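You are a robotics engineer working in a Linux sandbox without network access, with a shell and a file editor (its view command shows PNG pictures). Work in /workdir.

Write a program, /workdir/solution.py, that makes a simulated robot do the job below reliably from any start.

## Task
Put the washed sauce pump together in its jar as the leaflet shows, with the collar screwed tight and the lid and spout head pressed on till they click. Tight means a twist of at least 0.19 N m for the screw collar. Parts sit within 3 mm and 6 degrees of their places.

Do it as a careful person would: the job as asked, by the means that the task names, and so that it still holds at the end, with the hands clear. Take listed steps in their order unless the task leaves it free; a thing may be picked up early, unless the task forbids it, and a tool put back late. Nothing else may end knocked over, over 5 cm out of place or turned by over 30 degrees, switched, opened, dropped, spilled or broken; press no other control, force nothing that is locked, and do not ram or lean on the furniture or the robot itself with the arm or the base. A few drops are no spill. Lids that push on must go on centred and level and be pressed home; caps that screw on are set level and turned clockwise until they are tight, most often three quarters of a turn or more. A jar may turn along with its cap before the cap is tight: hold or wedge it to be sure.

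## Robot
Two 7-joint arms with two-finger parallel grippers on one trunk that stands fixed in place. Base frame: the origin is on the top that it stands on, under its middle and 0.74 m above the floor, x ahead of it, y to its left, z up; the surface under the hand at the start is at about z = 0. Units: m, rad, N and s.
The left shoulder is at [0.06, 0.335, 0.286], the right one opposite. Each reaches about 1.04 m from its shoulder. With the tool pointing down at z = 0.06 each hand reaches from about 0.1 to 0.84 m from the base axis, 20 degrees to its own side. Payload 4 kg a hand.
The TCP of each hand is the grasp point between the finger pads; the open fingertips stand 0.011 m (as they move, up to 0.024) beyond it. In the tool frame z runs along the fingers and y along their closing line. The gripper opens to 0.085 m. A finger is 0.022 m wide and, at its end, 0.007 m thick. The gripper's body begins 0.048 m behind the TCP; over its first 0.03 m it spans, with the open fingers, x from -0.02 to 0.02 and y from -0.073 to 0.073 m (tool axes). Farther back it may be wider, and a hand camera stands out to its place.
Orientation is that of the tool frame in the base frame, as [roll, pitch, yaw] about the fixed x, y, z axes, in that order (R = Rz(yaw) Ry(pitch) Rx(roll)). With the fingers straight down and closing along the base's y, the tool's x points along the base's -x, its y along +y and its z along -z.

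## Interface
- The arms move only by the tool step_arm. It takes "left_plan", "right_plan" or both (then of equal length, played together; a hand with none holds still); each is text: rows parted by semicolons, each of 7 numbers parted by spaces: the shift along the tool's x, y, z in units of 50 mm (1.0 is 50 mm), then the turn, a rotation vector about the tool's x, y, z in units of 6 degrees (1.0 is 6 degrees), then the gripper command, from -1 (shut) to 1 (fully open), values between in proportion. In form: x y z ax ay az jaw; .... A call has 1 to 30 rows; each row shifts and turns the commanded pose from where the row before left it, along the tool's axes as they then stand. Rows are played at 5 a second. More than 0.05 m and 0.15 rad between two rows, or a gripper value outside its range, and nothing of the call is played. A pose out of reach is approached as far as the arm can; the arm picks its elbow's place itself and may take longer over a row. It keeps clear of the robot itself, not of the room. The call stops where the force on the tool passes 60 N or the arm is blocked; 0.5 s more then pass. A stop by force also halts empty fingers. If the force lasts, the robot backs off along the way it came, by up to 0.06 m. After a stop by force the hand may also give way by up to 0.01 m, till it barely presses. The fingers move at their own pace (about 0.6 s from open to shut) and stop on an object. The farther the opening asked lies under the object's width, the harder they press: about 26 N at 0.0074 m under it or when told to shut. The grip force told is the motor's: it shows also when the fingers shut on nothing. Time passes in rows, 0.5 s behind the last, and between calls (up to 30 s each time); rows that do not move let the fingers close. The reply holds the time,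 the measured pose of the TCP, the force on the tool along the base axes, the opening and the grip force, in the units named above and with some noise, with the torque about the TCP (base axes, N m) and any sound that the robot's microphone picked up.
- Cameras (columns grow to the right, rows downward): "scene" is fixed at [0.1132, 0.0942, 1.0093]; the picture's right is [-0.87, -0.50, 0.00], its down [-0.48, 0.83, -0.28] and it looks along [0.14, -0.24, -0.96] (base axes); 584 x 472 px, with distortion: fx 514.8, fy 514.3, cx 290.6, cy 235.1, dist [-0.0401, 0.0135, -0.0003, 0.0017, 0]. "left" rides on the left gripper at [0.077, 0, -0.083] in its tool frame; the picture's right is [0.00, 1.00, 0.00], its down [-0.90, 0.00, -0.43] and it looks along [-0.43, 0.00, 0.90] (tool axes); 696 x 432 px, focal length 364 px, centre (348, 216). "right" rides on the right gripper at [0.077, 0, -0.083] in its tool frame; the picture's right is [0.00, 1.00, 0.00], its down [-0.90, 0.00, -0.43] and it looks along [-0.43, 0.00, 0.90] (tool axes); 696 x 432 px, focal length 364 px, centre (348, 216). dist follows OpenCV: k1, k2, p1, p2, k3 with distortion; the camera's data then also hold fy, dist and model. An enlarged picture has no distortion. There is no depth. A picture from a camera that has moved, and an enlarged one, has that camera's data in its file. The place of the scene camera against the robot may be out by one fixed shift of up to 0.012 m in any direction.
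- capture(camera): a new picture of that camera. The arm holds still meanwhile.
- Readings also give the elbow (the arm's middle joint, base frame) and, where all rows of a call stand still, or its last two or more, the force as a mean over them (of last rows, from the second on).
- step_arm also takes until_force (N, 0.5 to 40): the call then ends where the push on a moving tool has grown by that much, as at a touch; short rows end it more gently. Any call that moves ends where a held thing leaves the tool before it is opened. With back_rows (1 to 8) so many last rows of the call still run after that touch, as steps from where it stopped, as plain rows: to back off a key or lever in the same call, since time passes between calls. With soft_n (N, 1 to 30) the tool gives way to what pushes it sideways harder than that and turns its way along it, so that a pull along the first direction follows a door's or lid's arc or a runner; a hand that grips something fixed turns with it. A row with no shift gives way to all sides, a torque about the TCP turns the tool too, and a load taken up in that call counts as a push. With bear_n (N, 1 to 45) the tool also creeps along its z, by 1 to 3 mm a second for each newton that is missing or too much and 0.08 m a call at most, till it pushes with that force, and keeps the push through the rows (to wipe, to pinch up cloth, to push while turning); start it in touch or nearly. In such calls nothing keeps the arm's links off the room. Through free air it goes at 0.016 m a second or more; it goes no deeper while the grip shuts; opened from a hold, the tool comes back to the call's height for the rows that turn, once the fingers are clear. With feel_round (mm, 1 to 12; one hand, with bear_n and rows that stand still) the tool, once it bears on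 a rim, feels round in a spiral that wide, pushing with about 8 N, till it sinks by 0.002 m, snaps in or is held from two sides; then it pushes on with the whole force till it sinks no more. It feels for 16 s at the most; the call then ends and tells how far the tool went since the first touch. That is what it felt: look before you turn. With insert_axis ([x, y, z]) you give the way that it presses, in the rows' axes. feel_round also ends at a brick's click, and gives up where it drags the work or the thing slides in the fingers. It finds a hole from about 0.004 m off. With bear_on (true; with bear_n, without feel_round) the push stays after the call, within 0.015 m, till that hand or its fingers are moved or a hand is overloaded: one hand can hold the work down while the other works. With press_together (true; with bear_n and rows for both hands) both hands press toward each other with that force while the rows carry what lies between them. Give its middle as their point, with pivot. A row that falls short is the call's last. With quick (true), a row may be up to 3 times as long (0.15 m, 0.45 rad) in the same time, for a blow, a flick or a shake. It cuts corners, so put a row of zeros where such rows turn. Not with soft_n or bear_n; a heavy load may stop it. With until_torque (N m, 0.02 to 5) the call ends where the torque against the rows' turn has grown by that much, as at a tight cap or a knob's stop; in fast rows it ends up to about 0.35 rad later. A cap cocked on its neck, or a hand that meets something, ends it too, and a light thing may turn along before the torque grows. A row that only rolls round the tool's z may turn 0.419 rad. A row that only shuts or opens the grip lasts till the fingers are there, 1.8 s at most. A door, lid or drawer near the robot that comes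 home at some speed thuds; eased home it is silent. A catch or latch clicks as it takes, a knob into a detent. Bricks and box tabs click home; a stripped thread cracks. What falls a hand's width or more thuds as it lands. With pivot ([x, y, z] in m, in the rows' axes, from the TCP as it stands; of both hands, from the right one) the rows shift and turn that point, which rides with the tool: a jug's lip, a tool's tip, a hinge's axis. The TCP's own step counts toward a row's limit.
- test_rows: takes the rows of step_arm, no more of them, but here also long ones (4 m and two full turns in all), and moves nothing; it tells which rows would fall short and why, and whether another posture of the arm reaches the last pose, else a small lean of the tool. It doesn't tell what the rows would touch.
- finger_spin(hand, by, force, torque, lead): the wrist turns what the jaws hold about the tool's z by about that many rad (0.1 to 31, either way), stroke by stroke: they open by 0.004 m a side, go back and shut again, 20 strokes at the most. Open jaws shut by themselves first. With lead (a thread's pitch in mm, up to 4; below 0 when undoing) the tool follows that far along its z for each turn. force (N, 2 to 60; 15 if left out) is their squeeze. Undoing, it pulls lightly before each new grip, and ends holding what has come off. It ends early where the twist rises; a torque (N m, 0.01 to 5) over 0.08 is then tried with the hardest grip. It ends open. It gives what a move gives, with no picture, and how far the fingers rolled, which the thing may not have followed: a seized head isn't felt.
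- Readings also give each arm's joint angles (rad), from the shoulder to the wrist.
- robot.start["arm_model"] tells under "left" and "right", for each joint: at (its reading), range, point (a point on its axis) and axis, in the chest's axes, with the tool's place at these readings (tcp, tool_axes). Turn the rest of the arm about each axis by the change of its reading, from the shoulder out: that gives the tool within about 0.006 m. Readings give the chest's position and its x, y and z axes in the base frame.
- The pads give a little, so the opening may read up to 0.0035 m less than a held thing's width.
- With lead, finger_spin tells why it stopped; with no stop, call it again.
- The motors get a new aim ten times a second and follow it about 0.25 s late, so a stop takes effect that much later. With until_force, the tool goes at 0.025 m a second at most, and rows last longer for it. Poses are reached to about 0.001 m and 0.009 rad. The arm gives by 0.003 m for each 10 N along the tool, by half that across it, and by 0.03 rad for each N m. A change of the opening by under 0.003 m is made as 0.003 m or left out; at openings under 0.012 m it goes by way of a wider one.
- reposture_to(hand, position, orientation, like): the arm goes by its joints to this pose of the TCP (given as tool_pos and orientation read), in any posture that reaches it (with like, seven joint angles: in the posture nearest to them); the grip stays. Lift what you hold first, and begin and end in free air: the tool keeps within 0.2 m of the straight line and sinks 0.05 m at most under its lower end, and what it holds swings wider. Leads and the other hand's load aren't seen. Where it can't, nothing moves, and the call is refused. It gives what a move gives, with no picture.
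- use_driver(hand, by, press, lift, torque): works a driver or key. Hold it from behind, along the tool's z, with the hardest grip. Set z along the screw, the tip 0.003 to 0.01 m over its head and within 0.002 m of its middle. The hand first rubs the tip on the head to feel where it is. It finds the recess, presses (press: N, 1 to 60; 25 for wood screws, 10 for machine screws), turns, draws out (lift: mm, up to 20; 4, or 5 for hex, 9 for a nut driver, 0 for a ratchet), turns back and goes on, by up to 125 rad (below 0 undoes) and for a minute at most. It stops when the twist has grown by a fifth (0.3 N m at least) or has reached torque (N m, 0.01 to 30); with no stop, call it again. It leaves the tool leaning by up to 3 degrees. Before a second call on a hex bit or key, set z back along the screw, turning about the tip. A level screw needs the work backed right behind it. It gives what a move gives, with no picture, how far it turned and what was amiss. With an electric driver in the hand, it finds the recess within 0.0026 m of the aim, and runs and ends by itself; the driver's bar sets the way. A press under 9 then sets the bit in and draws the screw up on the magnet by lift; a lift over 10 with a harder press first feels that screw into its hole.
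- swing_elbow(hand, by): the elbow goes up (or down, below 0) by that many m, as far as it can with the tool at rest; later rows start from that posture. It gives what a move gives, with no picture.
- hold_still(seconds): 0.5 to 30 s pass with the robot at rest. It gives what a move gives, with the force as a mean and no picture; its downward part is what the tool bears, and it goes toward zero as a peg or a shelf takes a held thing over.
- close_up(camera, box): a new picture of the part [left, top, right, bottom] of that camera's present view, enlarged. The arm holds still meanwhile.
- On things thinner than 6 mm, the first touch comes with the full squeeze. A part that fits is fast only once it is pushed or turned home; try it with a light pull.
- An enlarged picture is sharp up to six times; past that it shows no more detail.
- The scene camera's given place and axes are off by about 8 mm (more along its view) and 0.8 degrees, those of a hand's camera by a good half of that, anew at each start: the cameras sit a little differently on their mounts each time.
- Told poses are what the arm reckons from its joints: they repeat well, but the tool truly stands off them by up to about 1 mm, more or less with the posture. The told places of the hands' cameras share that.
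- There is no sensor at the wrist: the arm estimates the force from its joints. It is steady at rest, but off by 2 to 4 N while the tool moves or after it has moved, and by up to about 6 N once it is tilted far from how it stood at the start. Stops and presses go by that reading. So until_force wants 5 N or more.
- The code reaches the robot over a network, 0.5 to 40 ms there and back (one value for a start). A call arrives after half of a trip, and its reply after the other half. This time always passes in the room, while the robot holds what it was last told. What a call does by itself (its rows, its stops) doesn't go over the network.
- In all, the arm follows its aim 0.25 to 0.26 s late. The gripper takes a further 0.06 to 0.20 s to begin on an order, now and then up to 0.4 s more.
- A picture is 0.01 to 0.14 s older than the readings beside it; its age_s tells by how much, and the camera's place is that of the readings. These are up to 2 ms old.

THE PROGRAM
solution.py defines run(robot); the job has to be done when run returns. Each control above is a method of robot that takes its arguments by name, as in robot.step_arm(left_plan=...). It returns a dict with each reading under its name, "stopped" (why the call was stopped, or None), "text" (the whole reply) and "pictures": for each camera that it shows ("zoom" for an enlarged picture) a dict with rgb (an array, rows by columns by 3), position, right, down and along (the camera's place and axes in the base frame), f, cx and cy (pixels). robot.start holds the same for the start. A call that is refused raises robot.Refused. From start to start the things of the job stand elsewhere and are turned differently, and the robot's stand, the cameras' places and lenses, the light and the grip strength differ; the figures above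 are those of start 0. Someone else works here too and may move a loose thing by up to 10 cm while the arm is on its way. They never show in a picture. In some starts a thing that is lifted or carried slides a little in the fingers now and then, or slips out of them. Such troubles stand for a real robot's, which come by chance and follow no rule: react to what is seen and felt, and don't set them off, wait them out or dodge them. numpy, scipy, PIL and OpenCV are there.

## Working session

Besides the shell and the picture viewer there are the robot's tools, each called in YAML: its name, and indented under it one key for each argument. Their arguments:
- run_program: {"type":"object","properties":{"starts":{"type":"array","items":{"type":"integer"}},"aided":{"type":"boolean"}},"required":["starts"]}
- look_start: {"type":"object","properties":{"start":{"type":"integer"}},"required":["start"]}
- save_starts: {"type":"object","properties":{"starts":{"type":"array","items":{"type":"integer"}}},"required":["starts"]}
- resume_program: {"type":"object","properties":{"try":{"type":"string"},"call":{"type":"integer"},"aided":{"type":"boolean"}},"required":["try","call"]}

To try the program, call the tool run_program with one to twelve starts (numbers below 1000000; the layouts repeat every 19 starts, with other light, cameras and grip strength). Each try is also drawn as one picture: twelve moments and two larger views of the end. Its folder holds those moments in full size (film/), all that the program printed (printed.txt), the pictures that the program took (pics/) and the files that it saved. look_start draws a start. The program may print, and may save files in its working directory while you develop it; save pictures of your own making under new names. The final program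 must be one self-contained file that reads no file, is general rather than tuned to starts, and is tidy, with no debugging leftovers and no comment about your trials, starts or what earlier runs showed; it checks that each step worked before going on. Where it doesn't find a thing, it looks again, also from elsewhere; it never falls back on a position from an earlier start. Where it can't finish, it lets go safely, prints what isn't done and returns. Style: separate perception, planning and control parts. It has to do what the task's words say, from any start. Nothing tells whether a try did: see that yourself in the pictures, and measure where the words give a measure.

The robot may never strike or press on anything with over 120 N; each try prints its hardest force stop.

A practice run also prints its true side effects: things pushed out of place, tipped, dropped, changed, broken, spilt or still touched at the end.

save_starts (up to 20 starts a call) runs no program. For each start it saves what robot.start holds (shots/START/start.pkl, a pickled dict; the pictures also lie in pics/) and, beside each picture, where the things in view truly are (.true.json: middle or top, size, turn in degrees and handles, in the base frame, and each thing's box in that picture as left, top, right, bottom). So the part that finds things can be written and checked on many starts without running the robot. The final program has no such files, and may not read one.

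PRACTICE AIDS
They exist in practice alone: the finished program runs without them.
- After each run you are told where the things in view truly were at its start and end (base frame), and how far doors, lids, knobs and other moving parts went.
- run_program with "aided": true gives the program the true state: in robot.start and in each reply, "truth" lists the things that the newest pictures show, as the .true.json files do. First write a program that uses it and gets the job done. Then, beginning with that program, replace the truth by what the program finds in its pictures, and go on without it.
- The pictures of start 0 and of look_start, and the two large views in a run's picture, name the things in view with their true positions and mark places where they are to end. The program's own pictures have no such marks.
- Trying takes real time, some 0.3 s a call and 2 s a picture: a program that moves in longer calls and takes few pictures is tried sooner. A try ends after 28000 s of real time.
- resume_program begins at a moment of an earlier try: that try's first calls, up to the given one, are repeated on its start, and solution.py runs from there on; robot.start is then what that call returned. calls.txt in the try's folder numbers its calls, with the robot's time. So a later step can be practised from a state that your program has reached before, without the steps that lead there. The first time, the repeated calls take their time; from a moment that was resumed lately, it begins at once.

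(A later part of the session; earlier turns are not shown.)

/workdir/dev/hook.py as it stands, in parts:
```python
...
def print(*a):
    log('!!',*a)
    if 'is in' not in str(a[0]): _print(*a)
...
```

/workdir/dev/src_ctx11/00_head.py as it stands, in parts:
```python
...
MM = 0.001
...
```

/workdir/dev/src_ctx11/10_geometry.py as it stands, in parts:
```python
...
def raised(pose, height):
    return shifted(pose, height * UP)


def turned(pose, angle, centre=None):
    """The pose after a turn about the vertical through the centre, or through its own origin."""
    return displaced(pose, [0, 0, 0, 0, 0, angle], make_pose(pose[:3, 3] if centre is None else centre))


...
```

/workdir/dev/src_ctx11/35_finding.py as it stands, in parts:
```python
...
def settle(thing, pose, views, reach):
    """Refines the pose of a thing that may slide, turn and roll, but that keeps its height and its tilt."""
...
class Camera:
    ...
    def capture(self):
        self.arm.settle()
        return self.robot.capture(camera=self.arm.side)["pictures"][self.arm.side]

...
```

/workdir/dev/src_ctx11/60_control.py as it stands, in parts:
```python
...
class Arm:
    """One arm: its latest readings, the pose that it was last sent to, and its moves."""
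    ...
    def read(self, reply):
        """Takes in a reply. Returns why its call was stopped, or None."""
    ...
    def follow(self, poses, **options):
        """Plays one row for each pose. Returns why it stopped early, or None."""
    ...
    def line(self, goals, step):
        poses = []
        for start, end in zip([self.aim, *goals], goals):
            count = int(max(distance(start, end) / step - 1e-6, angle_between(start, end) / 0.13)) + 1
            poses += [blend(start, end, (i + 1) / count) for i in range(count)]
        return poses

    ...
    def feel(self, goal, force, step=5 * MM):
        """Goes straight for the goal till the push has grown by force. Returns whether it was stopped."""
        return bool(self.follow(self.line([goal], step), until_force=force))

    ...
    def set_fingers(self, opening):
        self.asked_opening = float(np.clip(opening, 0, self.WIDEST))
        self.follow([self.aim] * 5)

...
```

View /workdir/dev/tmp_m.png

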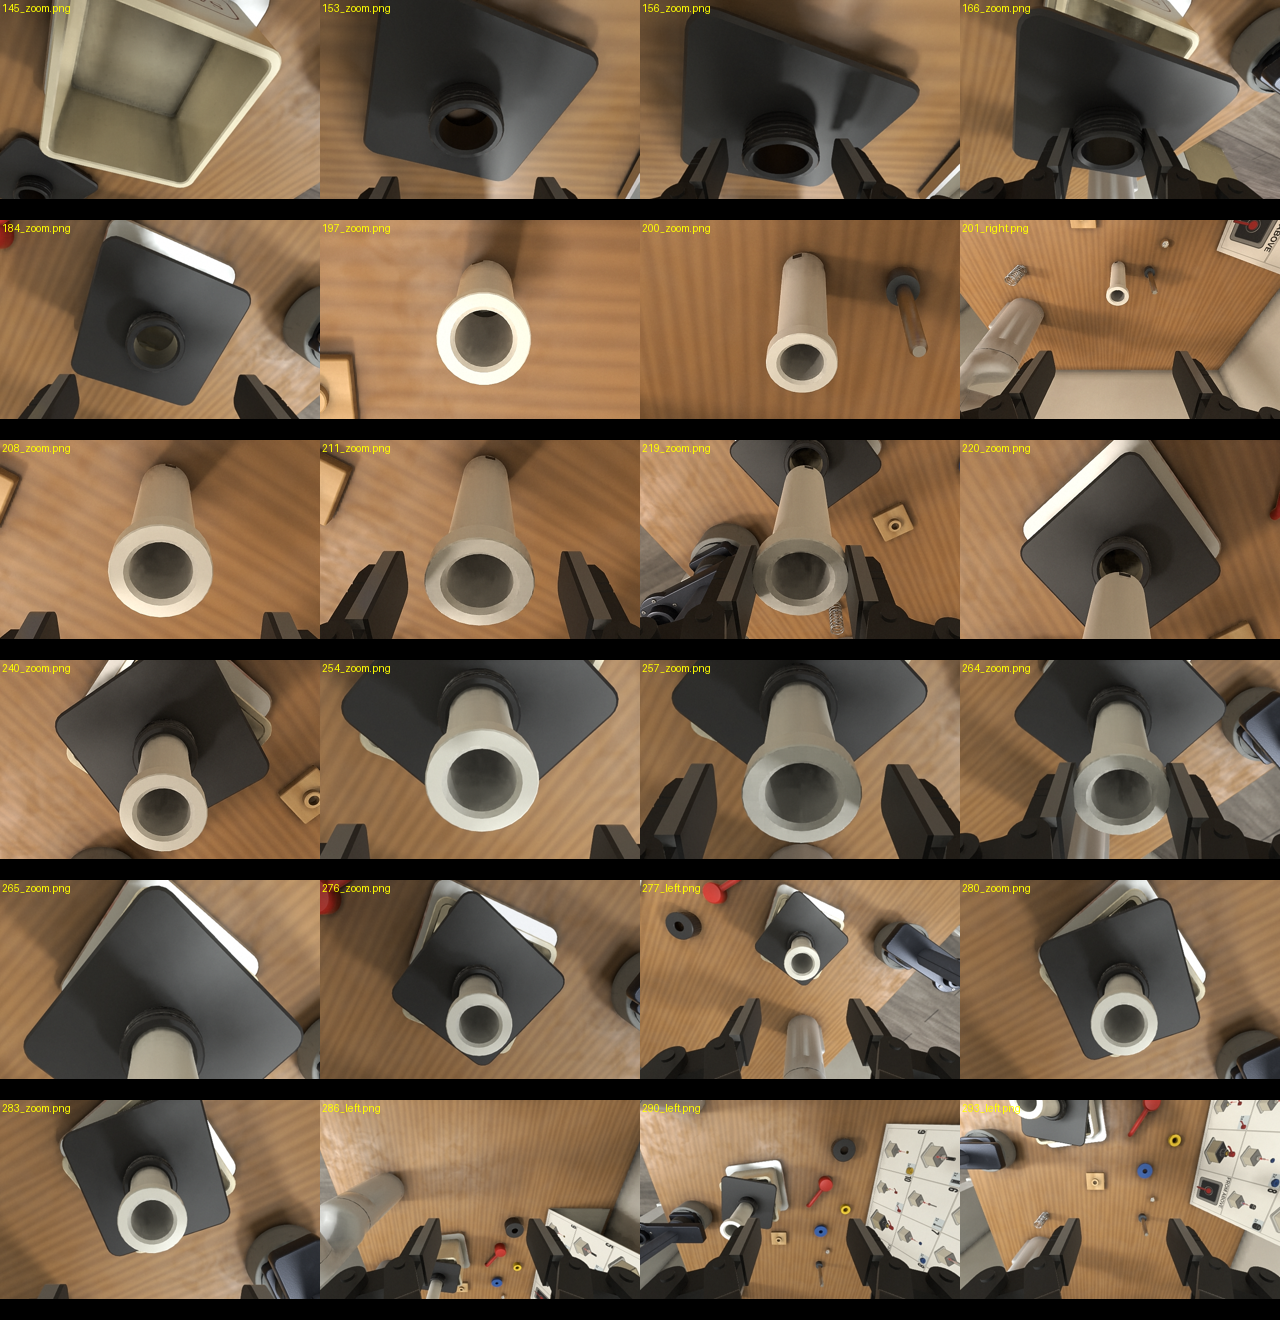

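```bash
cd /workdir; cat src/60_control.py; cat src/50_planning.py
```

```text
# ======================================================================================
# Control
# ======================================================================================

class Arm:
    """One arm: its latest readings, the pose that it was last sent to, and its moves."""
    ROW_SHIFT, ROW_TURN, ROWS_PER_CALL = 0.05, np.radians(6), 30
    WIDEST, CAREFUL_BELOW = 0.085, 0.2

    def __init__(self, robot, side, sounds):
        self.robot, self.side, self.sounds = robot, side, sounds
        self.read(robot.start)
        self.aim, self.asked_opening = self.pose, min(self.opening, self.WIDEST)

    @property
    def roll(self):
        return self.joints[6]

    def read(self, reply):
        """Takes in a reply. Returns why its call was stopped, or None."""
        rotation = Rotation.from_euler("xyz", reply[f"{self.side}_orientation"]).as_matrix()
        self.pose = make_pose(reply[f"{self.side}_tool_pos"], rotation)
        self.force = np.array(reply[f"{self.side}_force"])
        self.twist = reply[f"{self.side}_ft_torque"][2]
        self.joints = np.array(reply[f"{self.side}_joint angles"])
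        self.elbow = reply[f"{self.side}_elbow"]
        self.opening, self.clock = reply[f"{self.side}_opening"], reply["time"]
        self.sounds += re.findall("snap|pop", " ".join(re.findall("heard:.*", reply["text"])))
        self.at_rest = False
        return reply["stopped"]

    def row(self, start, end):
        step = inverse(start) @ end
        numbers = [*step[:3, 3] / self.ROW_SHIFT, *rotvec_of(step[:3, :3]) / self.ROW_TURN,
                   2 * self.asked_opening / self.WIDEST - 1]
        return " ".join(f"{number:.6f}" for number in numbers)

    def tuck_elbow(self):
        """A turning hand makes the elbow stray. Lifts it again if need be; returns how far out it may now go."""
        if abs(self.elbow[1]) > max(ELBOW_OUT - 0.1, elbow_out(joints_for(self.side, self.pose)) + 0.015):
            self.read(self.robot.swing_elbow(hand=self.side, by=0.3))
        return max(ELBOW_OUT - abs(self.elbow[1]), 0.015)

    def follow(self, poses, **options):
        """Plays one row for each pose. Returns why it stopped early, or None."""
        while poses:
            count = rows_in_room(self.side, [self.aim, *poses[:self.ROWS_PER_CALL]], self.tuck_elbow())
            part, poses = [self.aim, *poses[:count]], poses[count:]
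            plan = "; ".join(self.row(a, b) for a, b in zip(part, part[1:]))
            reply = self.robot.step_arm(**{f"{self.side}_plan": plan}, **options)
            stopped = self.read(reply) or ("it is out of reach" if "out of reach" in reply["text"] else None)
            self.aim = self.pose if stopped else part[-1]
            if stopped or distance(self.pose, self.aim) > 0.012:
                return stopped or "the arm is held back"
        return None

    def line(self, goals, step):
        poses = []
        for start, end in zip([self.aim, *goals], goals):
            count = int(max(distance(start, end) / step - 1e-6, angle_between(start, end) / 0.13)) + 1
            poses += [blend(start, end, (i + 1) / count) for i in range(count)]
        return poses

    def move(self, *goals, step=0.03, rest=0):
        """Goes straight from goal to goal by step metres a row, then stays there for rest rows."""
        stopped = self.follow(self.line(goals, step) + [goals[-1]] * rest)
        if stopped:
            raise Trouble(stopped)

    def feel(self, goal, force, step=5 * MM):
        """Goes straight for the goal till the push has grown by force. Returns whether it was stopped."""
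        return bool(self.follow(self.line([goal], step), until_force=force))

    def trim(self, goal):
        """Makes up for what the tool stands off the goal that it was sent to."""
        for _ in range(2):
            self.settle()
            if distance(self.pose, goal) < 0.25 * MM and angle_between(self.pose, goal) < 0.003:
                break
            self.move(goal @ inverse(self.pose) @ self.aim)

    def descend(self, goal, step=0.03):
        """Comes down to the goal: briskly at first, and with care where things may stand."""
        careful = raised(goal, max(self.CAREFUL_BELOW - goal[2, 3], 0))
        if self.aim[2, 3] > careful[2, 3] + MM:
            self.move(careful, step=step)
        if distance(self.aim, goal) > 0.1 * MM and self.feel(goal, 10):
            raise Trouble("the hand was stopped on its way down")

    def rise(self):
        """Goes straight up into free air, even if the fingers come off something on the way."""
        if self.aim[2, 3] < TRAVEL_HEIGHT - MM:
            stopped = self.follow(self.line([overhead(self.aim)], 0.03))
            if "left the tool" in (stopped or ""):
                self.rise()
            elif self.pose[2, 3] < TRAVEL_HEIGHT - 0.03:
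                raise Trouble(stopped)

    def swing(self, goal):
        """Goes to the goal by its joints. Returns False if the robot finds no way there."""
        try:
            stopped = self.read(self.robot.reposture_to(
                hand=self.side, position=goal[:3, 3].tolist(), like=joints_for(self.side, goal).tolist(),
                orientation=Rotation.from_matrix(goal[:3, :3]).as_euler("xyz").tolist()))
        except self.robot.Refused:
            return False
        self.aim = self.pose if stopped else goal
        if stopped:
            raise Trouble(stopped)
        return True

    def travel(self, goal):
        """Rises, swings over the table, if need be by a detour, and comes down to the goal."""
        self.rise()
        if not (self.swing(overhead(goal)) or self.swing(lookouts(self.side)[1]) and self.swing(overhead(goal))):
            raise Trouble("the arm finds no way there")
        self.descend(goal)

    def set_fingers(self, opening):
        self.asked_opening = float(np.clip(opening, 0, self.WIDEST))
        self.follow([self.aim] * 5)

    def holds(self, width):
        return self.asked_opening == 0 and abs(self.opening - width) < 4.5 * MM

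    def screw(self, angle, pitch, twist):
        """Turns what lies between the fingers clockwise, stroke by stroke. Returns whether the twist was reached."""
        stopped = self.read(self.robot.finger_spin(hand=self.side, by=angle, force=20, torque=twist, lead=pitch / MM))
        self.aim, self.asked_opening = self.pose, self.opening
        return "twist" in (stopped or "")

    def settle(self):
        if not self.at_rest:
            self.read(self.robot.hold_still(seconds=0.5))
            self.at_rest = True

# ======================================================================================
# Planning: where the hands can go, and how a part is best taken and put down
# ======================================================================================

SIDES = dict(left=1, right=-1)
UPPER_ARM, FOREARM, WRIST = 0.4207, 0.3144, 0.3095
JOINT_SIGNS = dict(left=np.array([-1, 1, 1, 1, 1, 1, 1]), right=np.array([1, 1, -1, 1, -1, 1, -1]))
WALLS = (0.72, 0.65)    # how near the walls of the nook may be, ahead and to the sides
ELBOW_OUT = 0.565       # how far out to its side an elbow may go
ELBOW_DRIFT = 0.28      # how far it may stray outward for each rad that its hand turns
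OTHER_HAND = -0.3       # how far over to the other side a hand may go
TRAVEL_HEIGHT = 0.32    # an empty hand passes over everything at this height
PAD = 0.008             # a part is held this far behind the fingertips
MOST_LEAN = 1.1         # how far from plumb the hand may lean
YAWS = np.arange(24) * np.pi / 12


def shoulder(side):
    return np.array([0.06, 0.3354 * SIDES[side], 0.2859])


def joints_for(side, pose):
    """The joint angles that bring the tool to the pose with the elbow up."""
    span = pose[:3, 3] - WRIST * pose[:3, 2] - shoulder(side)
    swing = np.arctan2(span[1], span[0])
    elbow = np.arccos(np.clip((span @ span - UPPER_ARM ** 2 - FOREARM ** 2) / (2 * UPPER_ARM * FOREARM), -1, 1))
    lean = np.arctan2(np.hypot(*span[:2]), span[2])
    lean -= np.arctan2(FOREARM * np.sin(elbow), UPPER_ARM + FOREARM * np.cos(elbow))
    wrist = turn([0, -lean - elbow, 0]) @ turn([0, 0, -swing]) @ pose[:3, :3] @ np.diag([-1, -1, 1])
    twist = np.arctan2(wrist[1, 2], wrist[0, 2])
    wrist = turn([0, 0, -twist]) @ wrist
    bend, roll = np.arctan2(wrist[0, 2], wrist[2, 2]), np.arctan2(wrist[1, 0], wrist[1, 1])
    return np.array([swing, lean, 0, elbow, twist, bend, roll]) * JOINT_SIGNS[side]


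def elbow_out(joints):
    """How far out to its own side the elbow stands."""
    return shoulder("left")[1] - UPPER_ARM * np.sin(joints[0]) * np.sin(joints[1])


def rows_in_room(side, path, room):
    """How many steps of the path, one at the least, keep the elbow from going farther out by more than room."""
    outward = np.diff([elbow_out(joints_for(side, pose)) for pose in path]).cumsum()
    turns = np.cumsum([angle_between(a, b) for a, b in zip(path, path[1:])])
    fits = (outward + ELBOW_DRIFT * turns < room) & (turns < 0.9)
    return max(np.argmin([*fits, False]), 1)


def leeway(side, pose):
    """How far the arm is from its limits, a flip of its wrist, the walls and the other arm; below 0 it is barred."""
    joints = joints_for(side, pose)
    swing, _, _, elbow, twist, bend, roll = np.abs(joints)
    unflipped = bend * (np.cos(twist) + np.sin(twist))
    spots = transform(pose, [(0, 0, -0.02), (0.05, 0, -0.1), (0, 0, -WRIST)])[:, :2] * (1, SIDES[side])
    from_walls = np.min((WALLS - spots).min(axis=1) - (0.055, 0.055, 0.105))
    from_other_arm = np.linalg.norm(spots - shoulder("right")[:2], axis=1).min()
    room = min(from_walls, ELBOW_OUT - elbow_out(joints), from_other_arm - 0.135, spots[:, 1].min() - OTHER_HAND)
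    return min(elbow - 0.3, 2.53 - elbow, 2.04 - bend, 2.7 - roll, 2.2 - swing, unflipped, 5 * room)


def strain(side, pose):
    """A cost for working at the pose and straight above it; infinite where the arm cannot."""
    least, roll = min(leeway(side, pose), leeway(side, overhead(pose))), joints_for(side, pose)[6]
    if least < 0.04 or abs(joints_for(side, overhead(pose))[6] - roll) > 2:
        return np.inf
    return 3 * max(0.2 - least, 0) + 0.12 * abs(roll) + 3 * max(-SIDES[side] * pose[1, 3], 0)


def overhead(pose):
    return raised(pose, max(TRAVEL_HEIGHT - pose[2, 3], 0))


def clearance(pose, boxes, obstacles):
    """The least gap, up to 3 cm, between boxes that ride on the tool and the obstacles, which are points."""
    local = transform(inverse(pose), obstacles)
    around = Box(np.min([box.low for box in boxes], axis=0), np.max([box.high for box in boxes], axis=0))
    local = local[around.gap(local) < 0.03]
    return min(box.gap(local).min(initial=0.03) for box in boxes)


def lowest_point(pose, boxes):
    return transform(pose, np.vstack([box.corners for box in boxes]))[:, 2].min()


def lookouts(side, far=False):
    """Poses from which a hand's camera sees its half of the table; the first is where the hand waits."""
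    places = [(0.33, 0.44, -90, 0), (0.33, 0.2, -90, 0), (0.33, 0.0, -90, 0), (0.33, 0.1, 0, 15)]
    if far:
        places += [(0.34, 0.3, 90, 0), (0.48, 0.45, 60, 0), (0.26, 0.52, 180, 0), (0.3, 0.12, 180, 0)]
    sign = SIDES[side]
    return [tool_pose((x, sign * y, 0.38), sign * np.radians(yaw), np.radians(pitch)) for x, y, yaw, pitch in places]


def calibration_poses(side, jar):
    """Poses that show the jar from all round, from near by and from farther off."""
    facing = np.arctan2(*(shoulder(side) - jar[:3, 3])[1::-1])
    rolls = np.array([-2.35, -0.8, 0.8, 2.35]) * SIDES[side]
    far = [tool_pose(jar[:3, 3] + TRAVEL_HEIGHT * UP - 0.1 * heading(yaw), yaw) for yaw in facing + rolls]
    near = [tool_pose(jar[:3, 3] + 0.17 * UP, yaw) for yaw in facing - rolls]
    return [pose for pose in far + near if leeway(side, pose) > 0]


def viewpoint(side, joints, points, screens, obstacles, eyes):
    """A pose high over the points from which the hand's camera sees them well, and not as the eyes did; or None."""
    target, hand = points.mean(axis=0), hand_boxes(0.085)

    def cost(pose):
        if leeway(side, pose) < 0.04 or clearance(pose, hand, obstacles) < 0.025:
            return np.inf
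        eye = transform(pose, HAND_CAMERA)
        likeness = sum(max(0.55 - np.linalg.norm(unit(eye - target) - unit(other - target)), 0) for other in eyes)
        return (10 * hidden_from(eye, points, screens).mean() + 8 * likeness + 6 * (1 + pose[2, 2])
                + 0.2 * np.abs(joints_for(side, pose) - joints).max() + min(strain(side, pose), 3))

    poses = [tool_pose(target + (TRAVEL_HEIGHT - target[2]) * (UP - np.tan(pitch) * heading(yaw)), yaw, pitch)
             for yaw in YAWS[::2] for pitch in (0, 0.3, 0.6, -0.6)]
    best = min(poses, key=cost)
    return best if np.isfinite(cost(best)) else None


def fingers_down(side, roll, point, spot):
    """The pose with the fingers straight down, and the wrist near this roll, that has a spot of the tool at a point."""
    poses = [tool_pose(point, yaw) @ make_pose(-spot) for yaw in YAWS]
    best = min(poses, key=lambda pose: strain(side, pose) + 0.3 * abs(joints_for(side, pose)[6] - roll))
    if np.isinf(strain(side, best)):
        raise Trouble("the hand cannot stand straight over it")
    return best


@dataclass
class Grasp:
    """A way to take a part."""
    part: Part
    side: str
    tool: np.ndarray
    place: float            # where the pads meet the part, along its axis
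    width: float            # what the fingers close on
    opening: float          # how wide they come
    cost: float

    def is_like(self, other):
        return (self.side == other.side and distance(self.tool, other.tool) < 0.012
                and angle_between(self.tool, other.tool) < 0.3)


def approaches(part, pose):
    """Ways to come at the part as it lies: the place along its axis, its width there, the tool's turn and a cost."""
    def rotation(yaw, pitch):
        return tool_pose(np.zeros(3), yaw, pitch)[:3, :3]

    axis, steep = pose[:3, 2], np.linspace(-0.78, 0.78, 7)
    if is_standing(pose):
        for yaw, pitch in product(YAWS, (0, 0.2, 0.35, 0.5, 0.7, -0.2, -0.35, -0.6)):
            cost = 3 * abs(pitch) + 0.5 * (pitch < 0)
            yield part.hold + PAD, part.width, turn_onto(UP, axis) @ rotation(yaw, pitch), cost
    elif is_overturned(pose):
        for place, yaw, pitch in product(part.places, YAWS[::2], steep):
            yield place, part.waist, turn_onto(-UP, axis) @ rotation(yaw, pitch), abs(pitch)
    else:
        along, length = np.arctan2(axis[1], axis[0]), 2 * part.thing.shape.middle[2]
        for yaw, pitch in product((along, along + np.pi), steep):
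            for (rank, place), bank in product(enumerate(part.places), (0, -0.2, 0.2, -0.4, 0.4)):
                yield place, part.waist, turn(bank * axis) @ rotation(yaw, pitch), abs(pitch) + 4 * abs(bank) + rank / 2
            if length < 0.06:
                by_the_ends = turn_onto(heading(along), axis) @ rotation(yaw + np.pi / 2, pitch)
                yield length / 2, length, by_the_ends, abs(pitch) + 4


def grasps(part, pose, obstacles):
    """The ways to take the part from above where it lies, the cheapest first."""
    body, found = transform(pose, part.thing.shape.surface), []
    floor = pose[2, 3] + part.hold if is_standing(pose) else body[:, 2].min() + MM
    obstacles = obstacles[np.linalg.norm(obstacles[:, :2] - pose[:2, 3], axis=1) < 0.45]
    for place, width, rotation, cost in approaches(part, pose):
        aimed = make_pose(transform(pose, place * UP), rotation) @ make_pose((PAD - fingertip(width)) * UP)
        upward = unit(UP - rotation[2, 1] * rotation[:, 1])
        bite = np.abs(upward @ rotation) @ (0.011, 0, PAD)
        for spare in (0.02, 0.01, 0.006):
            hand = hand_boxes(width + spare)
            retreat = max(floor - lowest_point(aimed, hand[4:] + hand_boxes(width)[4:]), 0) / upward[2]
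            tool = shifted(aimed, retreat * upward)
            strains = {side: strain(side, tool) for side in SIDES}
            if np.isinf(min(strains.values())) or clearance(tool, hand_boxes(width + 8 * MM), body) < 1.5 * MM:
                break
            gap = min(clearance(raised(tool, height), hand, obstacles) for height in (0, 0.03, 0.06, 0.1))
            if gap > 1.5 * MM and lowest_point(tool, hand[:4]) > 8 * MM and bite - retreat > 2.5 * MM:
                total = cost + 200 * max(0.012 - gap, 0) + 100 * (0.02 - spare)
                found += [Grasp(part, side, tool, place, width, width + spare, total + strains[side]) for side in SIDES]
                if gap > 0.012:
                    break
    return sorted((grasp for grasp in found if np.isfinite(grasp.cost)), key=lambda grasp: grasp.cost)


def loaded_hand(grasp, hold):
    """Boxes round the hand and the part that it holds."""
    body = transform(hold, grasp.part.thing.shape.surface)
    return hand_boxes(grasp.width) + [Box(body.min(axis=0), body.max(axis=0))]


def plan_transfer(options, pose, goals_for, obstacles, lift=0.0):
    """The cheapest of the grasps, and the tool's pose at the goal; or None.

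    goals_for(grasp) gives (the part's pose, a cost). The hand has to be free from lift above the goal upwards.
    """
    best, least = None, np.inf
    for grasp in options:
        side, hold, hand = grasp.side, inverse(grasp.tool) @ pose, hand_boxes(grasp.opening)
        for goal, cost in goals_for(grasp) if grasp.cost < least else ():
            tool = goal @ inverse(hold)
            drop = max(2 * MM - lowest_point(tool, hand), 0)
            cost += grasp.cost + 100 * drop
            if cost >= least or drop > grasp.part.may_drop:
                continue
            tool = raised(tool, drop)
            cost += strain(side, tool) + 0.2 * abs(joints_for(side, tool)[6] - joints_for(side, grasp.tool)[6])
            if (cost < least and all(clearance(raised(tool, lift + height), hand, obstacles) > 5 * MM
                                     for height in (0, 0.05, 0.1))
                    and route(side, raised(grasp.tool, 0.03), raised(tool, 0.03), loaded_hand(grasp, hold), obstacles)):
                best, least = (grasp, tool), cost
    return best


def plan_insertion(part, pose, options, obstacles, jar, top):
    """A transfer to the jar, whose parts so far reach up to top. The spout is to point over the label."""
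    height = max(part.seat, top - part.hold)
    quarters = [turned(raised(jar, height), quarter * np.pi / 2) for quarter in range(4)]
    if part.name == "spout":
        goals = zip(quarters, (0, 6, 6, 6))
    elif part.name == "lid":
        goals = zip(quarters, (0, 0, 0, 0))
    else:
        goals = ((upright(*jar[:2, 3], height, yaw), 0) for yaw in YAWS[::2])
    goals = list(goals)
    return plan_transfer(options, pose, lambda grasp: goals, obstacles, lift=0.02)


def free_places(thing, lie, near, obstacles):
    """Poses on the table that leave room round the thing in this lie, with a cost for the way there."""
    low = cKDTree(obstacles[:, :2])
    for spot, yaw in product(product(np.arange(0.2, 0.57, 0.06), np.arange(-0.48, 0.49, 0.06)), YAWS[::2]):
        pose = upright(*spot, 0, yaw) @ lie
        room = low.query(transform(pose, thing.shape.samples)[:, :2])[0].min()
        if room > 0.03:
            yield pose, 3 * ground_distance(pose, near) + 20 * max(0.06 - room, 0)


def plan_righting(part, pose, options, obstacles):
    """A transfer that stands a fallen part up on a free spot, or that lays an overturned one on its side."""
    standing = list(free_places(part.thing, part.thing.lies[0], pose, obstacles))

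    def goals_for(grasp):
        if is_overturned(pose):
            rotations = [turn(sign * np.pi / 2 * grasp.tool[:3, 1]) for sign in (-1, 1)]
        else:
            rotations = [turn_onto(pose[:3, 2], UP)]
        for rotation in rotations:
            lean = np.arccos(-rotation[2] @ grasp.tool[:3, 2])
            if lean < MOST_LEAN:
                lie = part.thing.shape.resting(rotation @ pose[:3, :3])
                yield from ((place @ lie, cost + 2 * lean ** 2) for place, cost in standing)

    return plan_transfer(options, pose, goals_for, obstacles)


def plan_shift(part, pose, options, obstacles):
    """A transfer that leaves the part as it lies, but elsewhere: in the open, where it can be stood up."""
    lie = part.thing.on_table(pose)
    lie = shifted(lie, -part.thing.middle(lie) * (1, 1, 0))
    goals = []
    for goal, cost in free_places(part.thing, lie, pose, obstacles):
        axis = goal[:3, 2]
        pitch = 0 if is_standing(goal) else -0.78
        tool = tool_pose(part.thing.middle(goal), np.arctan2(axis[1], axis[0]), pitch)
        if ground_distance(goal, pose) > 0.05 and clearance(tool, hand_boxes(0.085), obstacles) > 0.01:
            goals.append((goal, cost + 2 * min(strain(side, tool) for side in SIDES)))
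    goals = sorted(goals, key=lambda goal: goal[1])[:100]
    return plan_transfer(options, pose, lambda grasp: goals, obstacles)


def route(side, start, end, boxes, obstacles):
    """Poses that lead from over the start to over the end at the lowest safe height, or None."""
    twist = wrap(np.arctan2(*end[1::-1, 1]) - np.arctan2(*start[1::-1, 1]))
    for spin in (twist, twist - np.copysign(2 * np.pi, twist)):
        for height in np.arange(max(start[2, 3], end[2, 3]), 0.45, 0.015):
            first, last = raised(start, height - start[2, 3]), turned(raised(end, height - end[2, 3]), -spin)
            count = int(max(distance(first, last) / 0.015, (angle_between(first, last) + abs(spin)) / 0.12)) + 2
            path = [turned(blend(first, last, share), share * spin) for share in np.linspace(0, 1, count)]
            if any(leeway(side, pose) < 0 for pose in path):
                break
            if all(clearance(pose, boxes, obstacles) > 0.025 for pose in path):
                return path
    return None


def lowest_release(tool, hand, obstacles, reach):
    """How far, up to reach, the tool can sink from this pose before the hand comes too near anything."""
    for depth in np.arange(0, reach, MM):
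        if clearance(raised(tool, -depth - MM), hand, obstacles) < 1.5 * MM:
            return depth
    return reach
```

```bash
cd /workdir; cat dev/build.py; cat > dev/jam.py <<'E'

def run(robot):
    sounds = []
    arm = Arm(robot, "right", sounds)
    arm.asked_opening = 0.0
    def show(tag):
        print(tag, np.round(arm.pose[:3, 3] * 1000, 1), "tilt", np.round(np.degrees(np.arccos(-arm.pose[2, 2])), 1), "F", np.round(arm.force, 1), "tw", arm.twist, "open", arm.opening, sounds)
    print(robot.start["text"][:900])
    show("start")
    arm.settle(); show("settled")
    rest = arm.aim
    s = arm.follow(arm.line([raised(rest, 6 * MM)], MM / 2), until_force=8); show(f"lift {s}")
    arm.settle(); show("settled")
    s = arm.follow(arm.line([raised(rest, -20 * MM)], MM), until_force=8); show(f"down {s}")
    s = arm.follow(arm.line([raised(rest, -20 * MM)], MM), until_force=22); show(f"down22 {s}")
    arm.settle(); show("settled")
    robot.capture(camera="right")
E
python3 dev/build.py dev/jam.py
```

```text
import glob,sys
# build.py [extra files...] -> solution.py
parts=[open(f).read() for f in sorted(glob.glob('/workdir/src/*.py'))]+[open(f).read() for f in sys.argv[1:]]
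src='\n\n\n'.join(p.strip('\n') for p in parts)+'\n'
compile(src,'solution.py','exec')
open('/workdir/solution.py','w').write(src)
print(len(src.split('\n')),'lines')
2060 lines
```

resume_program:
  try: "058_start182"
  call: 193

```text
start 182: the program ran to its end; ended at 441 s after 7 calls; force stops 0; side effects: pump barrel is still touched; picture: runs/059_start182/film.png
truly, at the start (base frame, m): sauce jar middle [0.205, 0.094, 0.05], turned 9.0 degrees; pump barrel middle [0.326, -0.196, 0.061], turned -163.0 degrees; valve ball middle [0.425, -0.14, 0.009], turned -142.0 degrees; pump spring middle [0.095, -0.201, 0.029], turned -164.0 degrees; pump plunger middle [0.4, -0.204, 0.048], turned -77.0 degrees; guide bush middle [0.396, -0.052, 0.009], turned -80.0 degrees; portion ring middle [0.467, 0.027, 0.008], turned 123.0 degrees; jar lid middle [0.243, 0.316, 0.017], turned 160.0 degrees; screw collar middle [0.437, 0.205, 0.018], turned 78.0 degrees; spout head middle [0.38, 0.081, 0.016], turned -33.0 degrees; ball rest middle [0.259, -0.085, 0.01], turned -90.0 degrees; leaflet middle [0.638, 0.055, 0.133], turned -90.0 degrees
truly, at the end (base frame, m): sauce jar middle [0.205, 0.094, 0.05], turned 9.0 degrees; pump barrel middle [0.205, 0.094, 0.117], turned -133.0 degrees; valve ball middle [0.425, -0.14, 0.009], turned -142.0 degrees; pump spring middle [0.095, -0.201, 0.029], turned -164.0 degrees; pump plunger middle [0.4, -0.204, 0.048], turned -77.0 degrees; guide bush middle [0.396, -0.052, 0.009], turned -80.0 degrees; portion ring middle [0.467, 0.027, 0.008], turned 123.0 degrees; jar lid middle [0.205, 0.094, 0.109], turned 99.0 degrees; screw collar middle [0.437, 0.205, 0.018], turned 78.0 degrees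; spout head middle [0.38, 0.081, 0.016], turned -33.0 degrees; ball rest middle [0.259, -0.085, 0.01], turned -90.0 degrees; leaflet middle [0.638, 0.055, 0.133], turned -90.0 degrees
time: 427.2
left_tool_pos: [0.3299, 0.4401, 0.3801]
left_orientation: [-3.14, -0.002, 1.569]
left_force: [-0.9, 0.8, -1.4]
left_ft_torque: [-0.18, 0.02, -0.06]
left_opening: 0.0319
left_grasp_force: 0.0
left_joint angles: [-0.33, -0.054, 0.058, 1.677, 0.005, 1.52, -1.183]
left_elbow: [0.0368, 0.328, 0.706]
right_tool_pos: [0.2059, 0.0948, 0.2048]
right_orientation: [3.14, 0.0, 1.053]
right_force: [0.2, -2.3, -1.7]
right_ft_torque: [0.27, 0.55, -0.1]
right_opening: 0.042
right_grasp_force: 23.5
right_joint angles: [1.086, 0.443, -0.22, 1.648, 0.11, 1.063, -0.288]
right_elbow: [0.1479, -0.174, 0.667]
right joints allow a turn about the tool's z of: [3.491, -4.189]
chest position: [-0.0, 0.0001, 0.2859]
chest axes: [[1.0, 0.0, 0.0], [0.0, 1.0, 0.0], [0.0, 0.0, 1.0]]
stopped in row 21 (right hand): the force on the tool changed by as much as was asked; the commanded pose now lies on the row'
start [205.9  94.8 204.8] tilt 0.1 F [ 0.2 -2.3 -1.7] tw -0.1 open 0.042 []
settled [206.1  94.8 204.9] tilt 0.0 F [-0.4 -1.8 -1.7] tw -0.1 open 0.042 []
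lift None [206.   95.  209.8] tilt 0.1 F [-0.2  1.8 -2.9] tw -0.12 open 0.042 []
settled [206.  95. 210.] tilt 0.1 F [-0.2  1.5 -2.7] tw -0.12 open 0.042 []
down stopped in row 10 (right hand): the force on the tool changed by as much as was asked; the commanded pose now lies on the row's line, as far along as the tool got [206.1  94.9 205.8] tilt 0.3 F [-3.4  3.1 -3.3] tw -0.01 open 0.042 []
down22 None [205.9  95.3 187.4] tilt 0.2 F [-2.7  0.7  5.4] tw -0.05 open 0.042 []
settled [205.9  95.4 186.9] tilt 0.3 F [-2.  0.  5.] tw -0.06 open 0.042 []
```

```bash
cd /workdir; cp dev/solution_v5.py solution.py; cat dev/spy.py | head -60; sed -n 88,111p src/25_parts.py; cat src/27_hand.py | head -40; grep -n "PARTS = " -A14 src/*.py | cut -c1-190; ls runs/*/log.txt | wc -l; ls runs/*/log.txt | tail -3
```

```text
import pickle, time as _time
np.set_printoptions(precision=4, suppress=True, linewidth=200)
NAMES={'sauce jar':'jar','pump barrel':'barrel','valve ball':'ball','pump spring':'spring','pump plunger':'plunger','guide bush':'bush','portion ring':'ring','jar lid':'lid','screw collar':'collar','spout head':'spout','ball rest':'rest','leaflet':'leaflet'}
LOG=open('log.txt','w')
def log(*a): LOG.write(' '.join(map(str,a))+'\n'); LOG.flush()
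class Spy:
    """Logs every call."""
    def __init__(s,robot):
        s._r=robot; s.start=robot.start; s.Refused=robot.Refused; s.T={}; s.n=0; s.npic=0; s.watch=[]; s.note(robot.start); s.t=0; s.h=None; s.side='left'
    def note(s,r):
        t=r.get('truth')
        if t is None: return
        if isinstance(t,dict): t=t.get('things',t)
        for x in t:
            n=NAMES[x['name']]; o=s.T.get(n); s.T[n]=x
            if o and n not in s.watch and (np.linalg.norm(np.subtract(o['centre'],x['centre']))>0.0015 or abs(o['tilt']-x['tilt'])>1 or (n in('jar','lid','spout','collar') and abs(o['yaw']-x['yaw'])>1)):
                log('      ** moved',n,o['centre'],o['yaw'],o['tilt'],'->',x['centre'],x['yaw'],x['tilt'])
    def inhand(s,r):
        n=s.watch[0]; t=r.get('truth'); side=getattr(s,'side','left')
        if t is None: return
        if isinstance(t,dict): t=t.get('things',t)
        t=[x for x in t if NAMES[x['name']]==n]
        if not t: return
        t=t[0]; o=s.T.get(n)
        if r[side+'_grasp_force']>5 and r[side+'_opening']>0.004:
            R=Rotation.from_euler('xyz',r[side+'_orientation']).as_matrix(); h=R.T@(np.array(t['centre'])-r[side+'_tool_pos'])*1e3
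            if getattr(s,'h',None) is not None and (np.linalg.norm(h-s.h[0])>1.9 or (abs(t['tilt']-s.h[1])>1 and n!='ball')): log('      ** slid',n,np.round(h-s.h[0],1),'tilt',s.h[1],t['tilt'],'Fz',r[side+'_force'][2],'z',r[side+'_tool_pos'][2]); s.h=None
            if getattr(s,'h',None) is None: s.h=(h,t['tilt'])
        else:
            s.h=None
            if o and np.linalg.norm(np.subtract(o['centre'],t['centre'])[:2])>0.0025: log('      ** shifted',n,o['centre'],o['yaw'],'->',t['centre'],t['yaw'],t['tilt'],'tool',r[side+'_tool_pos'])
    def __getattr__(s,name):
        def call(**kw):
            s.n+=1
            r=getattr(s._r,name)(**kw)
            if s.watch and name in('step_arm','reposture_to'): s.inhand(r)
            side=kw.get('hand') or ('left' if 'left_plan' in kw else 'right' if 'right_plan' in kw else None)
            if side: s.side=side
            side=getattr(s,'side','left')
            if name not in('capture','close_up','test_rows'):
                extra=[l for l in r['text'].split('\n') if not l.startswith(('left_','right_','chest','time','left joints','right joints','stopped in','head pan'))]
                opts={k:v for k,v in kw.items() if k not in('left_plan','right_plan','hand','position','orientation','like','seconds')}
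                f=lambda v,k=1,d=1:' '.join(f'{x*k:.{d}f}' for x in v)
                tr=' '.join(f"{n}:{f(s.T[n]['centre'],1e3,0)} y{s.T[n]['yaw']:.0f} t{s.T[n]['tilt']}" for n in s.watch if n in s.T)
                s.note(r)
                tr=' '.join(f"{n}:{f(s.T[n]['centre'],1e3,0)} y{s.T[n]['yaw']:.0f} t{s.T[n]['tilt']}" for n in s.watch if n in s.T)
                log(f"  {s.n} {name[:4]} {side[0]} t{r['time']:.1f} p {f(r[side+'_tool_pos'],1e3)} F {f(r[side+'_force'])} Tz {r[side+'_ft_torque'][2]:.3f} w {r[side+'_opening']*1e3:.1f} g {r[side+'_grasp_force']:.0f}"+(f" ELBOW y {r[side+'_elbow'][1]:.2f} j {f(r[side+'_joint angles'],1,2)}" if abs(r[side+'_elbow'][1])>0.46 or abs(r[side+'_joint angles'][4])>1.8 or abs(r[side+'_joint angles'][6])>2.8 else ''),opts or '',tr,'STOP '+('touch' if 'changed by as much' in r['stopped'] else r['stopped'][:110]) if r['stopped'] else '',' | '.join(extra))
            else: s.note(r); s.npic=s.n
            return r
        return call
                             (6.8, 17), (6.4, 16.6), (6.4, 2.2)])),
               "blue", 0, (ON_SIDE, OVERTURNED)),
    ring=Thing(Shape(Turned([(8.6, 0), (13.5, 0), (13.9, 0.4), (13.9, 15.6), (13.5, 16), (8.6, 16),
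                             (6.7, 14.1), (6.7, 1.9)])),
               "yellow", 0, (ON_SIDE,)),
    collar=Thing(Shape(Turned([(23, 0), (28, 0), (28, 34.5), (26.5, 36), (10.3, 36), (9.8, 35.5), (9.8, 32),
                               (23, 32)])),
                 "grey", 0, (ON_SIDE, OVERTURNED)),
    barrel=Thing(Shape(Turned([(0, 0), (13, 0), (16, 3), (16, 114), (21, 114), (21, 121.6), (20.6, 122),
                               (15, 122), (13, 120), (13, 10), (0, 10)], blank=(9,))),
                 "grey", 0, ((87.5, 0),)),
    rest=Thing(Shape(Turned([(0, 0), (1, 0), (1, 10), (0, 10)], core=(24, 24)),
                     Turned([(5.5, 10), (9.3, 10), (9.3, 20), (5.5, 20)], blank=(0,))),
               "plain", np.pi / 2),
    spring=Thing(Shape(Coil(11, 1, [(0, 1), (1, 3), (9, 55), (10, 57)])), "grey", 2 * np.pi, (ON_SIDE,),
                 bulk=Shape(Turned([(10, 0), (12, 0), (12, 58), (10, 58)])), share=0.25, sure=0.42),
    plunger=Thing(Shape(Turned([(0, 0), (10.4, 0), (12.4, 2), (12.4, 16), (6, 16), (6, 94.2), (4.2, 96), (0, 96)])),
                  "plain", 0, ((94.7, 0),), sure=0.55),
    ball=Thing(Shape(Sphere(9)), "plain"),
)

POST = Shape(Turned([(0, 0), (52, 0), (52, 300), (0, 300)]), grain=0.01)
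TRUNK = Shape(Turned([(0, 0), (65, 0), (65, 300), (0, 300)]), grain=0.01)
FIXTURES = [(POST, upright(0.06, 0.335)), (POST, upright(0.06, -0.335)), (TRUNK, upright(0, 0))]
# ======================================================================================
# The hand, and how it holds each part and puts it in
# ======================================================================================

HAND_CAMERA = np.array([0.077, 0, -0.083])


def fingertip(opening):
    """How far the fingertips stand beyond the TCP."""
    return float(np.sqrt(0.05715 ** 2 - (opening / 2 - 0.0054) ** 2)) - 0.0325


def hand_boxes(opening):
    """Boxes round the hand and the wrist, in the tool frame."""
    tip, half = fingertip(opening), opening / 2
    boxes = [Box((-0.02, -0.038, -0.08), (0.02, 0.038, -0.048)),
             Box((-0.056, -0.045, -0.15), (0.045, 0.045, -0.076)),
             Box((0.04, -0.022, -0.12), (0.098, 0.022, -0.074)),
             Box((-0.05, -0.05, -0.36), (0.09, 0.05, -0.145))]
    for side in (-1, 1):
        boxes += [Box((-0.011, side * half, tip - 0.006), (0.011, side * (half + 0.0075), tip)),
                  Box((-0.011, side * half, tip - 0.045), (0.011, side * (half + 0.015), tip - 0.006)),
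                  Box((-0.02, side * max(half - 0.012, 0.007), -0.08), (0.02, side * (half + 0.035), tip - 0.045)),
                  Box((-0.014, side * 0.03, -0.097), (0.014, side * (0.052 + half / 2), tip - 0.052)),
                  Box((-0.014, side * 0.03, -0.097), (0.014, side * (0.065 + half / 5), tip - 0.071))]
    return boxes


@dataclass
class Part:
    """How one part goes in, and how it is held."""
    name: str
    host: str                   # the thing whose top it is aimed at
    seat: float                 # the height at which it comes to rest there
    width: float                # its width where the fingers hold it when it stands
    hold: float                 # how far over its bottom the fingertips are then
    waist: float = 0.0          # its width where they hold it after a fall
    places: tuple = ()          # the places along its axis that have this width, the best first
    press: float = None         # the opening with which the fingertips can press on its top
    snaps: bool = False         # whether it goes home with a click
src/27_hand.py:60:PARTS = (
src/27_hand.py-61-    Part("lid", "jar", 0.092, 0.0444, 0.018, waist=0.0444, places=(0.026,), press=0.032, snaps=True,
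src/27_hand.py-62-         hides_host=True),
src/27_hand.py-63-    Part("barrel", "lid", 0.014, 0.042, 0.108, waist=0.032, places=(0.075, 0.055, 0.092, 0.035), press=0.028),
src/27_hand.py-64-    Part("ball", "barrel", 0.020, 0.018, 0.002, covers=(0.0065, 0.02)),
src/27_hand.py-65-    Part("spring", "barrel", 0.040, 0.024, 0.043, waist=0.024, places=(0.036, 0.022), covers=(0.0113, 0.026)),
src/27_hand.py-66-    Part("plunger", "barrel", 0.098, 0.012, 0.078, waist=0.012, places=(0.062, 0.045, 0.08), press=0.0),
src/27_hand.py-67-    Part("bush", "plunger", 0.128, 0.0408, 0.005, waist=0.0408, places=(0.012,), press=0.018),
src/27_hand.py-68-    Part("collar", "lid", 0.123, 0.056, 0.020, waist=0.056, places=(0.018,), press=0.032, thread=0.009),
src/27_hand.py-69-    Part("ring", "plunger", 0.150, 0.0278, 0.003, waist=0.0278, places=(0.008,), press=0.015),
src/27_hand.py-70-    Part("spout", "plunger", 0.180, 0.038, 0.012, waist=0.038, places=(0.008, 0.002), press=0.0, snaps=True,
src/27_hand.py-71-         hides_host=True),
src/27_hand.py-72-)
145
runs/056_start346/log.txt
runs/056_start365/log.txt
runs/056_start384/log.txt
```

```bash
cd /workdir; python3 - <<'E'
import glob,re
n=0
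for f in sorted(glob.glob('runs/*/log.txt')):
    L=open(f).read().split('\n'); sec=''
    calls=[]
    for l in L:
        if l and not l.startswith(' '): sec=l[:40]
        m=re.match(r'\s+(\d+) (\w+) (\w) t[\d.]+ p (\S+) (\S+) (\S+) F (\S+) (\S+) (\S+) Tz (\S+) w (\S+) g (\d+)(.*)',l)
        if m: calls.append((sec,m))
    for i in range(len(calls)-4):
        a,b,c=calls[i][1],calls[i+1][1],calls[i+2][1]
        if "'until_force': 8" in a[13] and 'STOP touch' in a[13] and 'until_force' not in b[13] and b[2]=='step' and 9<float(b[6])-float(a[6])<14 and "'until_force': 8" in c[13] and int(b[12])>5:
            n+=1
            print(f[5:-8],calls[i][0][:22],'w',a[11],'z',a[6],'F',a[7],a[8],a[9],'->',b[6],b[9],'pop' if 'pop' in b[13] else '','->',c[6],c[9],'STOP' if 'STOP' in c[13] else '')
print(n)
E
```

```text
020_start33 == barrel real 2138 cp w 40.5 z 230.4 F 1.5 2.1 -0.1 -> 242.1 0.1  -> 152.5 0.6 
021_start39 == barrel real 283 cpu w 41.2 z 222.6 F -0.8 -1.1 -2.2 -> 236.3 -0.1  -> 229.1 -0.6 STOP
021_start39 == barrel real 283 cpu w 41.2 z 229.1 F 1.7 -0.4 -0.6 -> 242.3 -2.0  -> 156.1 1.9 
024_start36 !! barrel: test drop w 40.8 z 228.7 F -0.5 -0.1 -0.9 -> 241.0 -0.4  -> 154.1 0.6 
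027_start43 !! barrel: test drop w 40.9 z 228.6 F 0.8 -2.4 3.6 -> 240.5 -1.3  -> 153.6 1.9 
029_start48 == barrel real 364 cpu w 41.9 z 225.0 F -0.9 -1.5 -1.4 -> 238.9 0.8  -> 152.9 2.3 
029_start52 == barrel real 390 cpu w 40.3 z 229.2 F 0.5 -1.5 -1.3 -> 240.7 -2.3  -> 151.0 0.1 
029_start54 == barrel real 378 cpu w 40.9 z 230.1 F 0.4 -1.0 2.2 -> 241.6 -2.1  -> 152.5 1.2 
030_start44 !! spring: test drop w 24.4 z 187.6 F 1.3 -0.3 1.7 -> 199.9 0.3  -> 187.6 -0.2 STOP
030_start44 !! spring: test drop w 24.4 z 187.6 F 0.3 -1.3 -0.2 -> 199.4 -1.2  -> 187.6 -1.3 STOP
030_start56 !! barrel: test drop w 40.3 z 221.3 F -1.8 -0.5 -0.8 -> 234.1 -0.6  -> 150.2 0.8 
031_start52 == barrel real 294 cpu w 40.3 z 230.1 F 1.5 -1.5 0.0 -> 242.0 -3.0  -> 153.0 -0.5 
031_start56 == barrel real 274 cpu w 41.2 z 229.5 F -1.1 0.9 1.2 -> 241.9 -1.3  -> 154.6 0.7 
031_start62 == barrel real 291 cpu w 40.8 z 216.5 F 1.6 1.1 -3.0 -> 230.4 0.9  -> 153.6 1.5 
034_start111 == barrel real 216 cpu w 41.5 z 229.8 F 0.7 0.6 -0.1 -> 241.8 1.1  -> 151.1 1.2 
035_start66 == barrel real 437 cpu w 41.6 z 229.7 F 1.3 0.5 0.2 -> 241.4 0.3  -> 154.1 -0.8 
044_start71 !! TEST SLIDE barrel [ w 40.5 z 229.0 F 0.5 1.5 1.9 -> 240.8 -0.5  -> 206.3 0.7 STOP
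044_start71 !! TEST SLIDE barrel [ w 40.5 z 206.3 F 0.1 1.9 0.7 -> 219.1 -0.6  -> 149.4 1.5 
044_start73 !! TEST SLIDE barrel [ w 41.3 z 228.9 F 1.8 -0.8 1.0 -> 241.5 0.8  -> 168.4 -1.0 STOP
044_start73 !! TEST SLIDE barrel [ w 41.3 z 168.4 F -0.2 0.9 -1.0 -> 179.9 -1.5  -> 179.9 -0.3 STOP
046_start75 !! TEST SLIDE barrel [ w 41.2 z 229.2 F 1.2 0.4 -1.0 -> 241.5 -0.7  -> 154.8 0.8 
052_start81 == spring real 427 cpu w 24.1 z 193.2 F 0.4 -2.0 3.3 -> 205.4 0.3  -> 193.2 2.5 STOP
052_start81 == spring real 427 cpu w 24.1 z 193.2 F 1.1 -2.4 2.5 -> 205.5 0.1  -> 193.2 3.0 STOP
052_start81 !! plunger: stopped in w 11.6 z 229.2 F -1.5 -0.7 2.6 -> 241.2 0.1  -> 229.3 2.6 STOP
052_start81 !! plunger: stopped in w 11.6 z 229.3 F -0.8 -0.7 2.6 -> 240.6 0.3  -> 229.0 0.7 STOP
052_start86 == barrel real 379 cpu w 42.0 z 230.5 F -1.6 -0.3 -2.6 -> 242.7 -0.9  -> 155.1 0.6 
053_start87 !! barrel: it is not b w 41.5 z 229.2 F -1.2 -0.3 3.1 -> 241.4 0.9  -> 154.0 -0.3 
053_start88 !! barrel: it is not b w 42.0 z 229.0 F 2.1 -0.4 -0.1 -> 240.9 0.4  -> 154.3 0.5 
053_start89 !! barrel: stopped in  w 41.1 z 224.1 F 3.0 0.0 -0.1 -> 236.2 -0.1  -> 149.7 0.6 
29
```

```bash
cd /workdir; cat > dev/jam.py <<'E'

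def run(robot):
    sounds = []
    arm = Arm(robot, "right", sounds)
    arm.asked_opening = 0.0
    def show(tag):
        print(tag[:30], np.round(arm.pose[:3, 3] * 1000, 1), "tilt", np.round(np.degrees(np.arccos(-arm.pose[2, 2])), 1), "F", np.round(arm.force, 1), "tw", arm.twist, "open", arm.opening, sounds)
    show("start")
    bottom = raised(arm.aim, -0.055)
    for twist in (0.2, -0.4):
        axis = np.array([0.2055, 0.094, 0.07])
        bottom, eased = turned(bottom, twist, axis), raised(arm.aim, 0.012)
        s = arm.feel(eased, 8, step=2 * MM); show(f"lift {s}")
        s = arm.feel(raised(bottom, eased[2, 3] - bottom[2, 3]), 8, step=5 * MM); show(f"turn {s}")
        s = arm.feel(bottom, 8, step=3 * MM); show(f"down {s}")
        if not s: break
    arm.set_fingers(0.062); show("open")
    robot.capture(camera="right")
E
python3 dev/build.py dev/jam.py
```

```text
2061 lines
```

resume_program:
  try: "058_start182"
  call: 193

```text
start 182: the program ran to its end; ended at 438 s after 8 calls; force stops 0; side effects: none; picture: runs/060_start182/film.png
truly, at the start (base frame, m): sauce jar middle [0.205, 0.094, 0.05], turned 9.0 degrees; pump barrel middle [0.326, -0.196, 0.061], turned -163.0 degrees; valve ball middle [0.425, -0.14, 0.009], turned -142.0 degrees; pump spring middle [0.095, -0.201, 0.029], turned -164.0 degrees; pump plunger middle [0.4, -0.204, 0.048], turned -77.0 degrees; guide bush middle [0.396, -0.052, 0.009], turned -80.0 degrees; portion ring middle [0.467, 0.027, 0.008], turned 123.0 degrees; jar lid middle [0.243, 0.316, 0.017], turned 160.0 degrees; screw collar middle [0.437, 0.205, 0.018], turned 78.0 degrees; spout head middle [0.38, 0.081, 0.016], turned -33.0 degrees; ball rest middle [0.259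, -0.085, 0.01], turned -90.0 degrees; leaflet middle [0.638, 0.055, 0.133], turned -90.0 degrees
truly, at the end (base frame, m): sauce jar middle [0.205, 0.094, 0.05], turned 9.0 degrees; pump barrel middle [0.205, 0.095, 0.075], turned -145.0 degrees; valve ball middle [0.425, -0.14, 0.009], turned -142.0 degrees; pump spring middle [0.095, -0.201, 0.029], turned -164.0 degrees; pump plunger middle [0.4, -0.204, 0.048], turned -77.0 degrees; guide bush middle [0.396, -0.052, 0.009], turned -80.0 degrees; portion ring middle [0.467, 0.027, 0.008], turned 123.0 degrees; jar lid middle [0.205, 0.094, 0.109], turned 99.0 degrees; screw collar middle [0.437, 0.205, 0.018], turned 78.0 degrees; spout head middle [0.38, 0.081, 0.016], turned -33.0 degrees; ball rest middle [0.259, -0.085, 0.01], turned -90.0 degrees; leaflet middle [0.638, 0.055, 0.133], turned -90.0 degrees
start [205.9  94.8 204.8] tilt 0.1 F [ 0.2 -2.3 -1.7] tw -0.1 open 0.042 []
lift False [206.2  94.6 216.6] tilt 0.1 F [-2.5 -0.4 -2.7] tw -0.16 open 0.042 []
turn False [205.9  95.9 216.7] tilt 0.3 F [-0.2  2.3 -3.5] tw -0.46 open 0.042 []
down True [205.9  96.1 216.7] tilt 0.3 F [ 0.1  1.7 -1.3] tw -0.25 open 0.042 []
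lift True [205.8  96.  216.7] tilt 0.4 F [-0.6  2.7 -1.6] tw -0.16 open 0.042 []
turn False [207.1  94.1 228.4] tilt 0.4 F [-1.9  1.4 -1.4] tw -0.18 open 0.042 []
down True [206.7  94.6 212.2] tilt 0.3 F [-0.3  3.6 -4.1] tw 0.0 open 0.042 []
open [206.7  94.6 212.5] tilt 0.2 F [-0.3  0.9 -0.2] tw -0.07 open 0.0615 []
```

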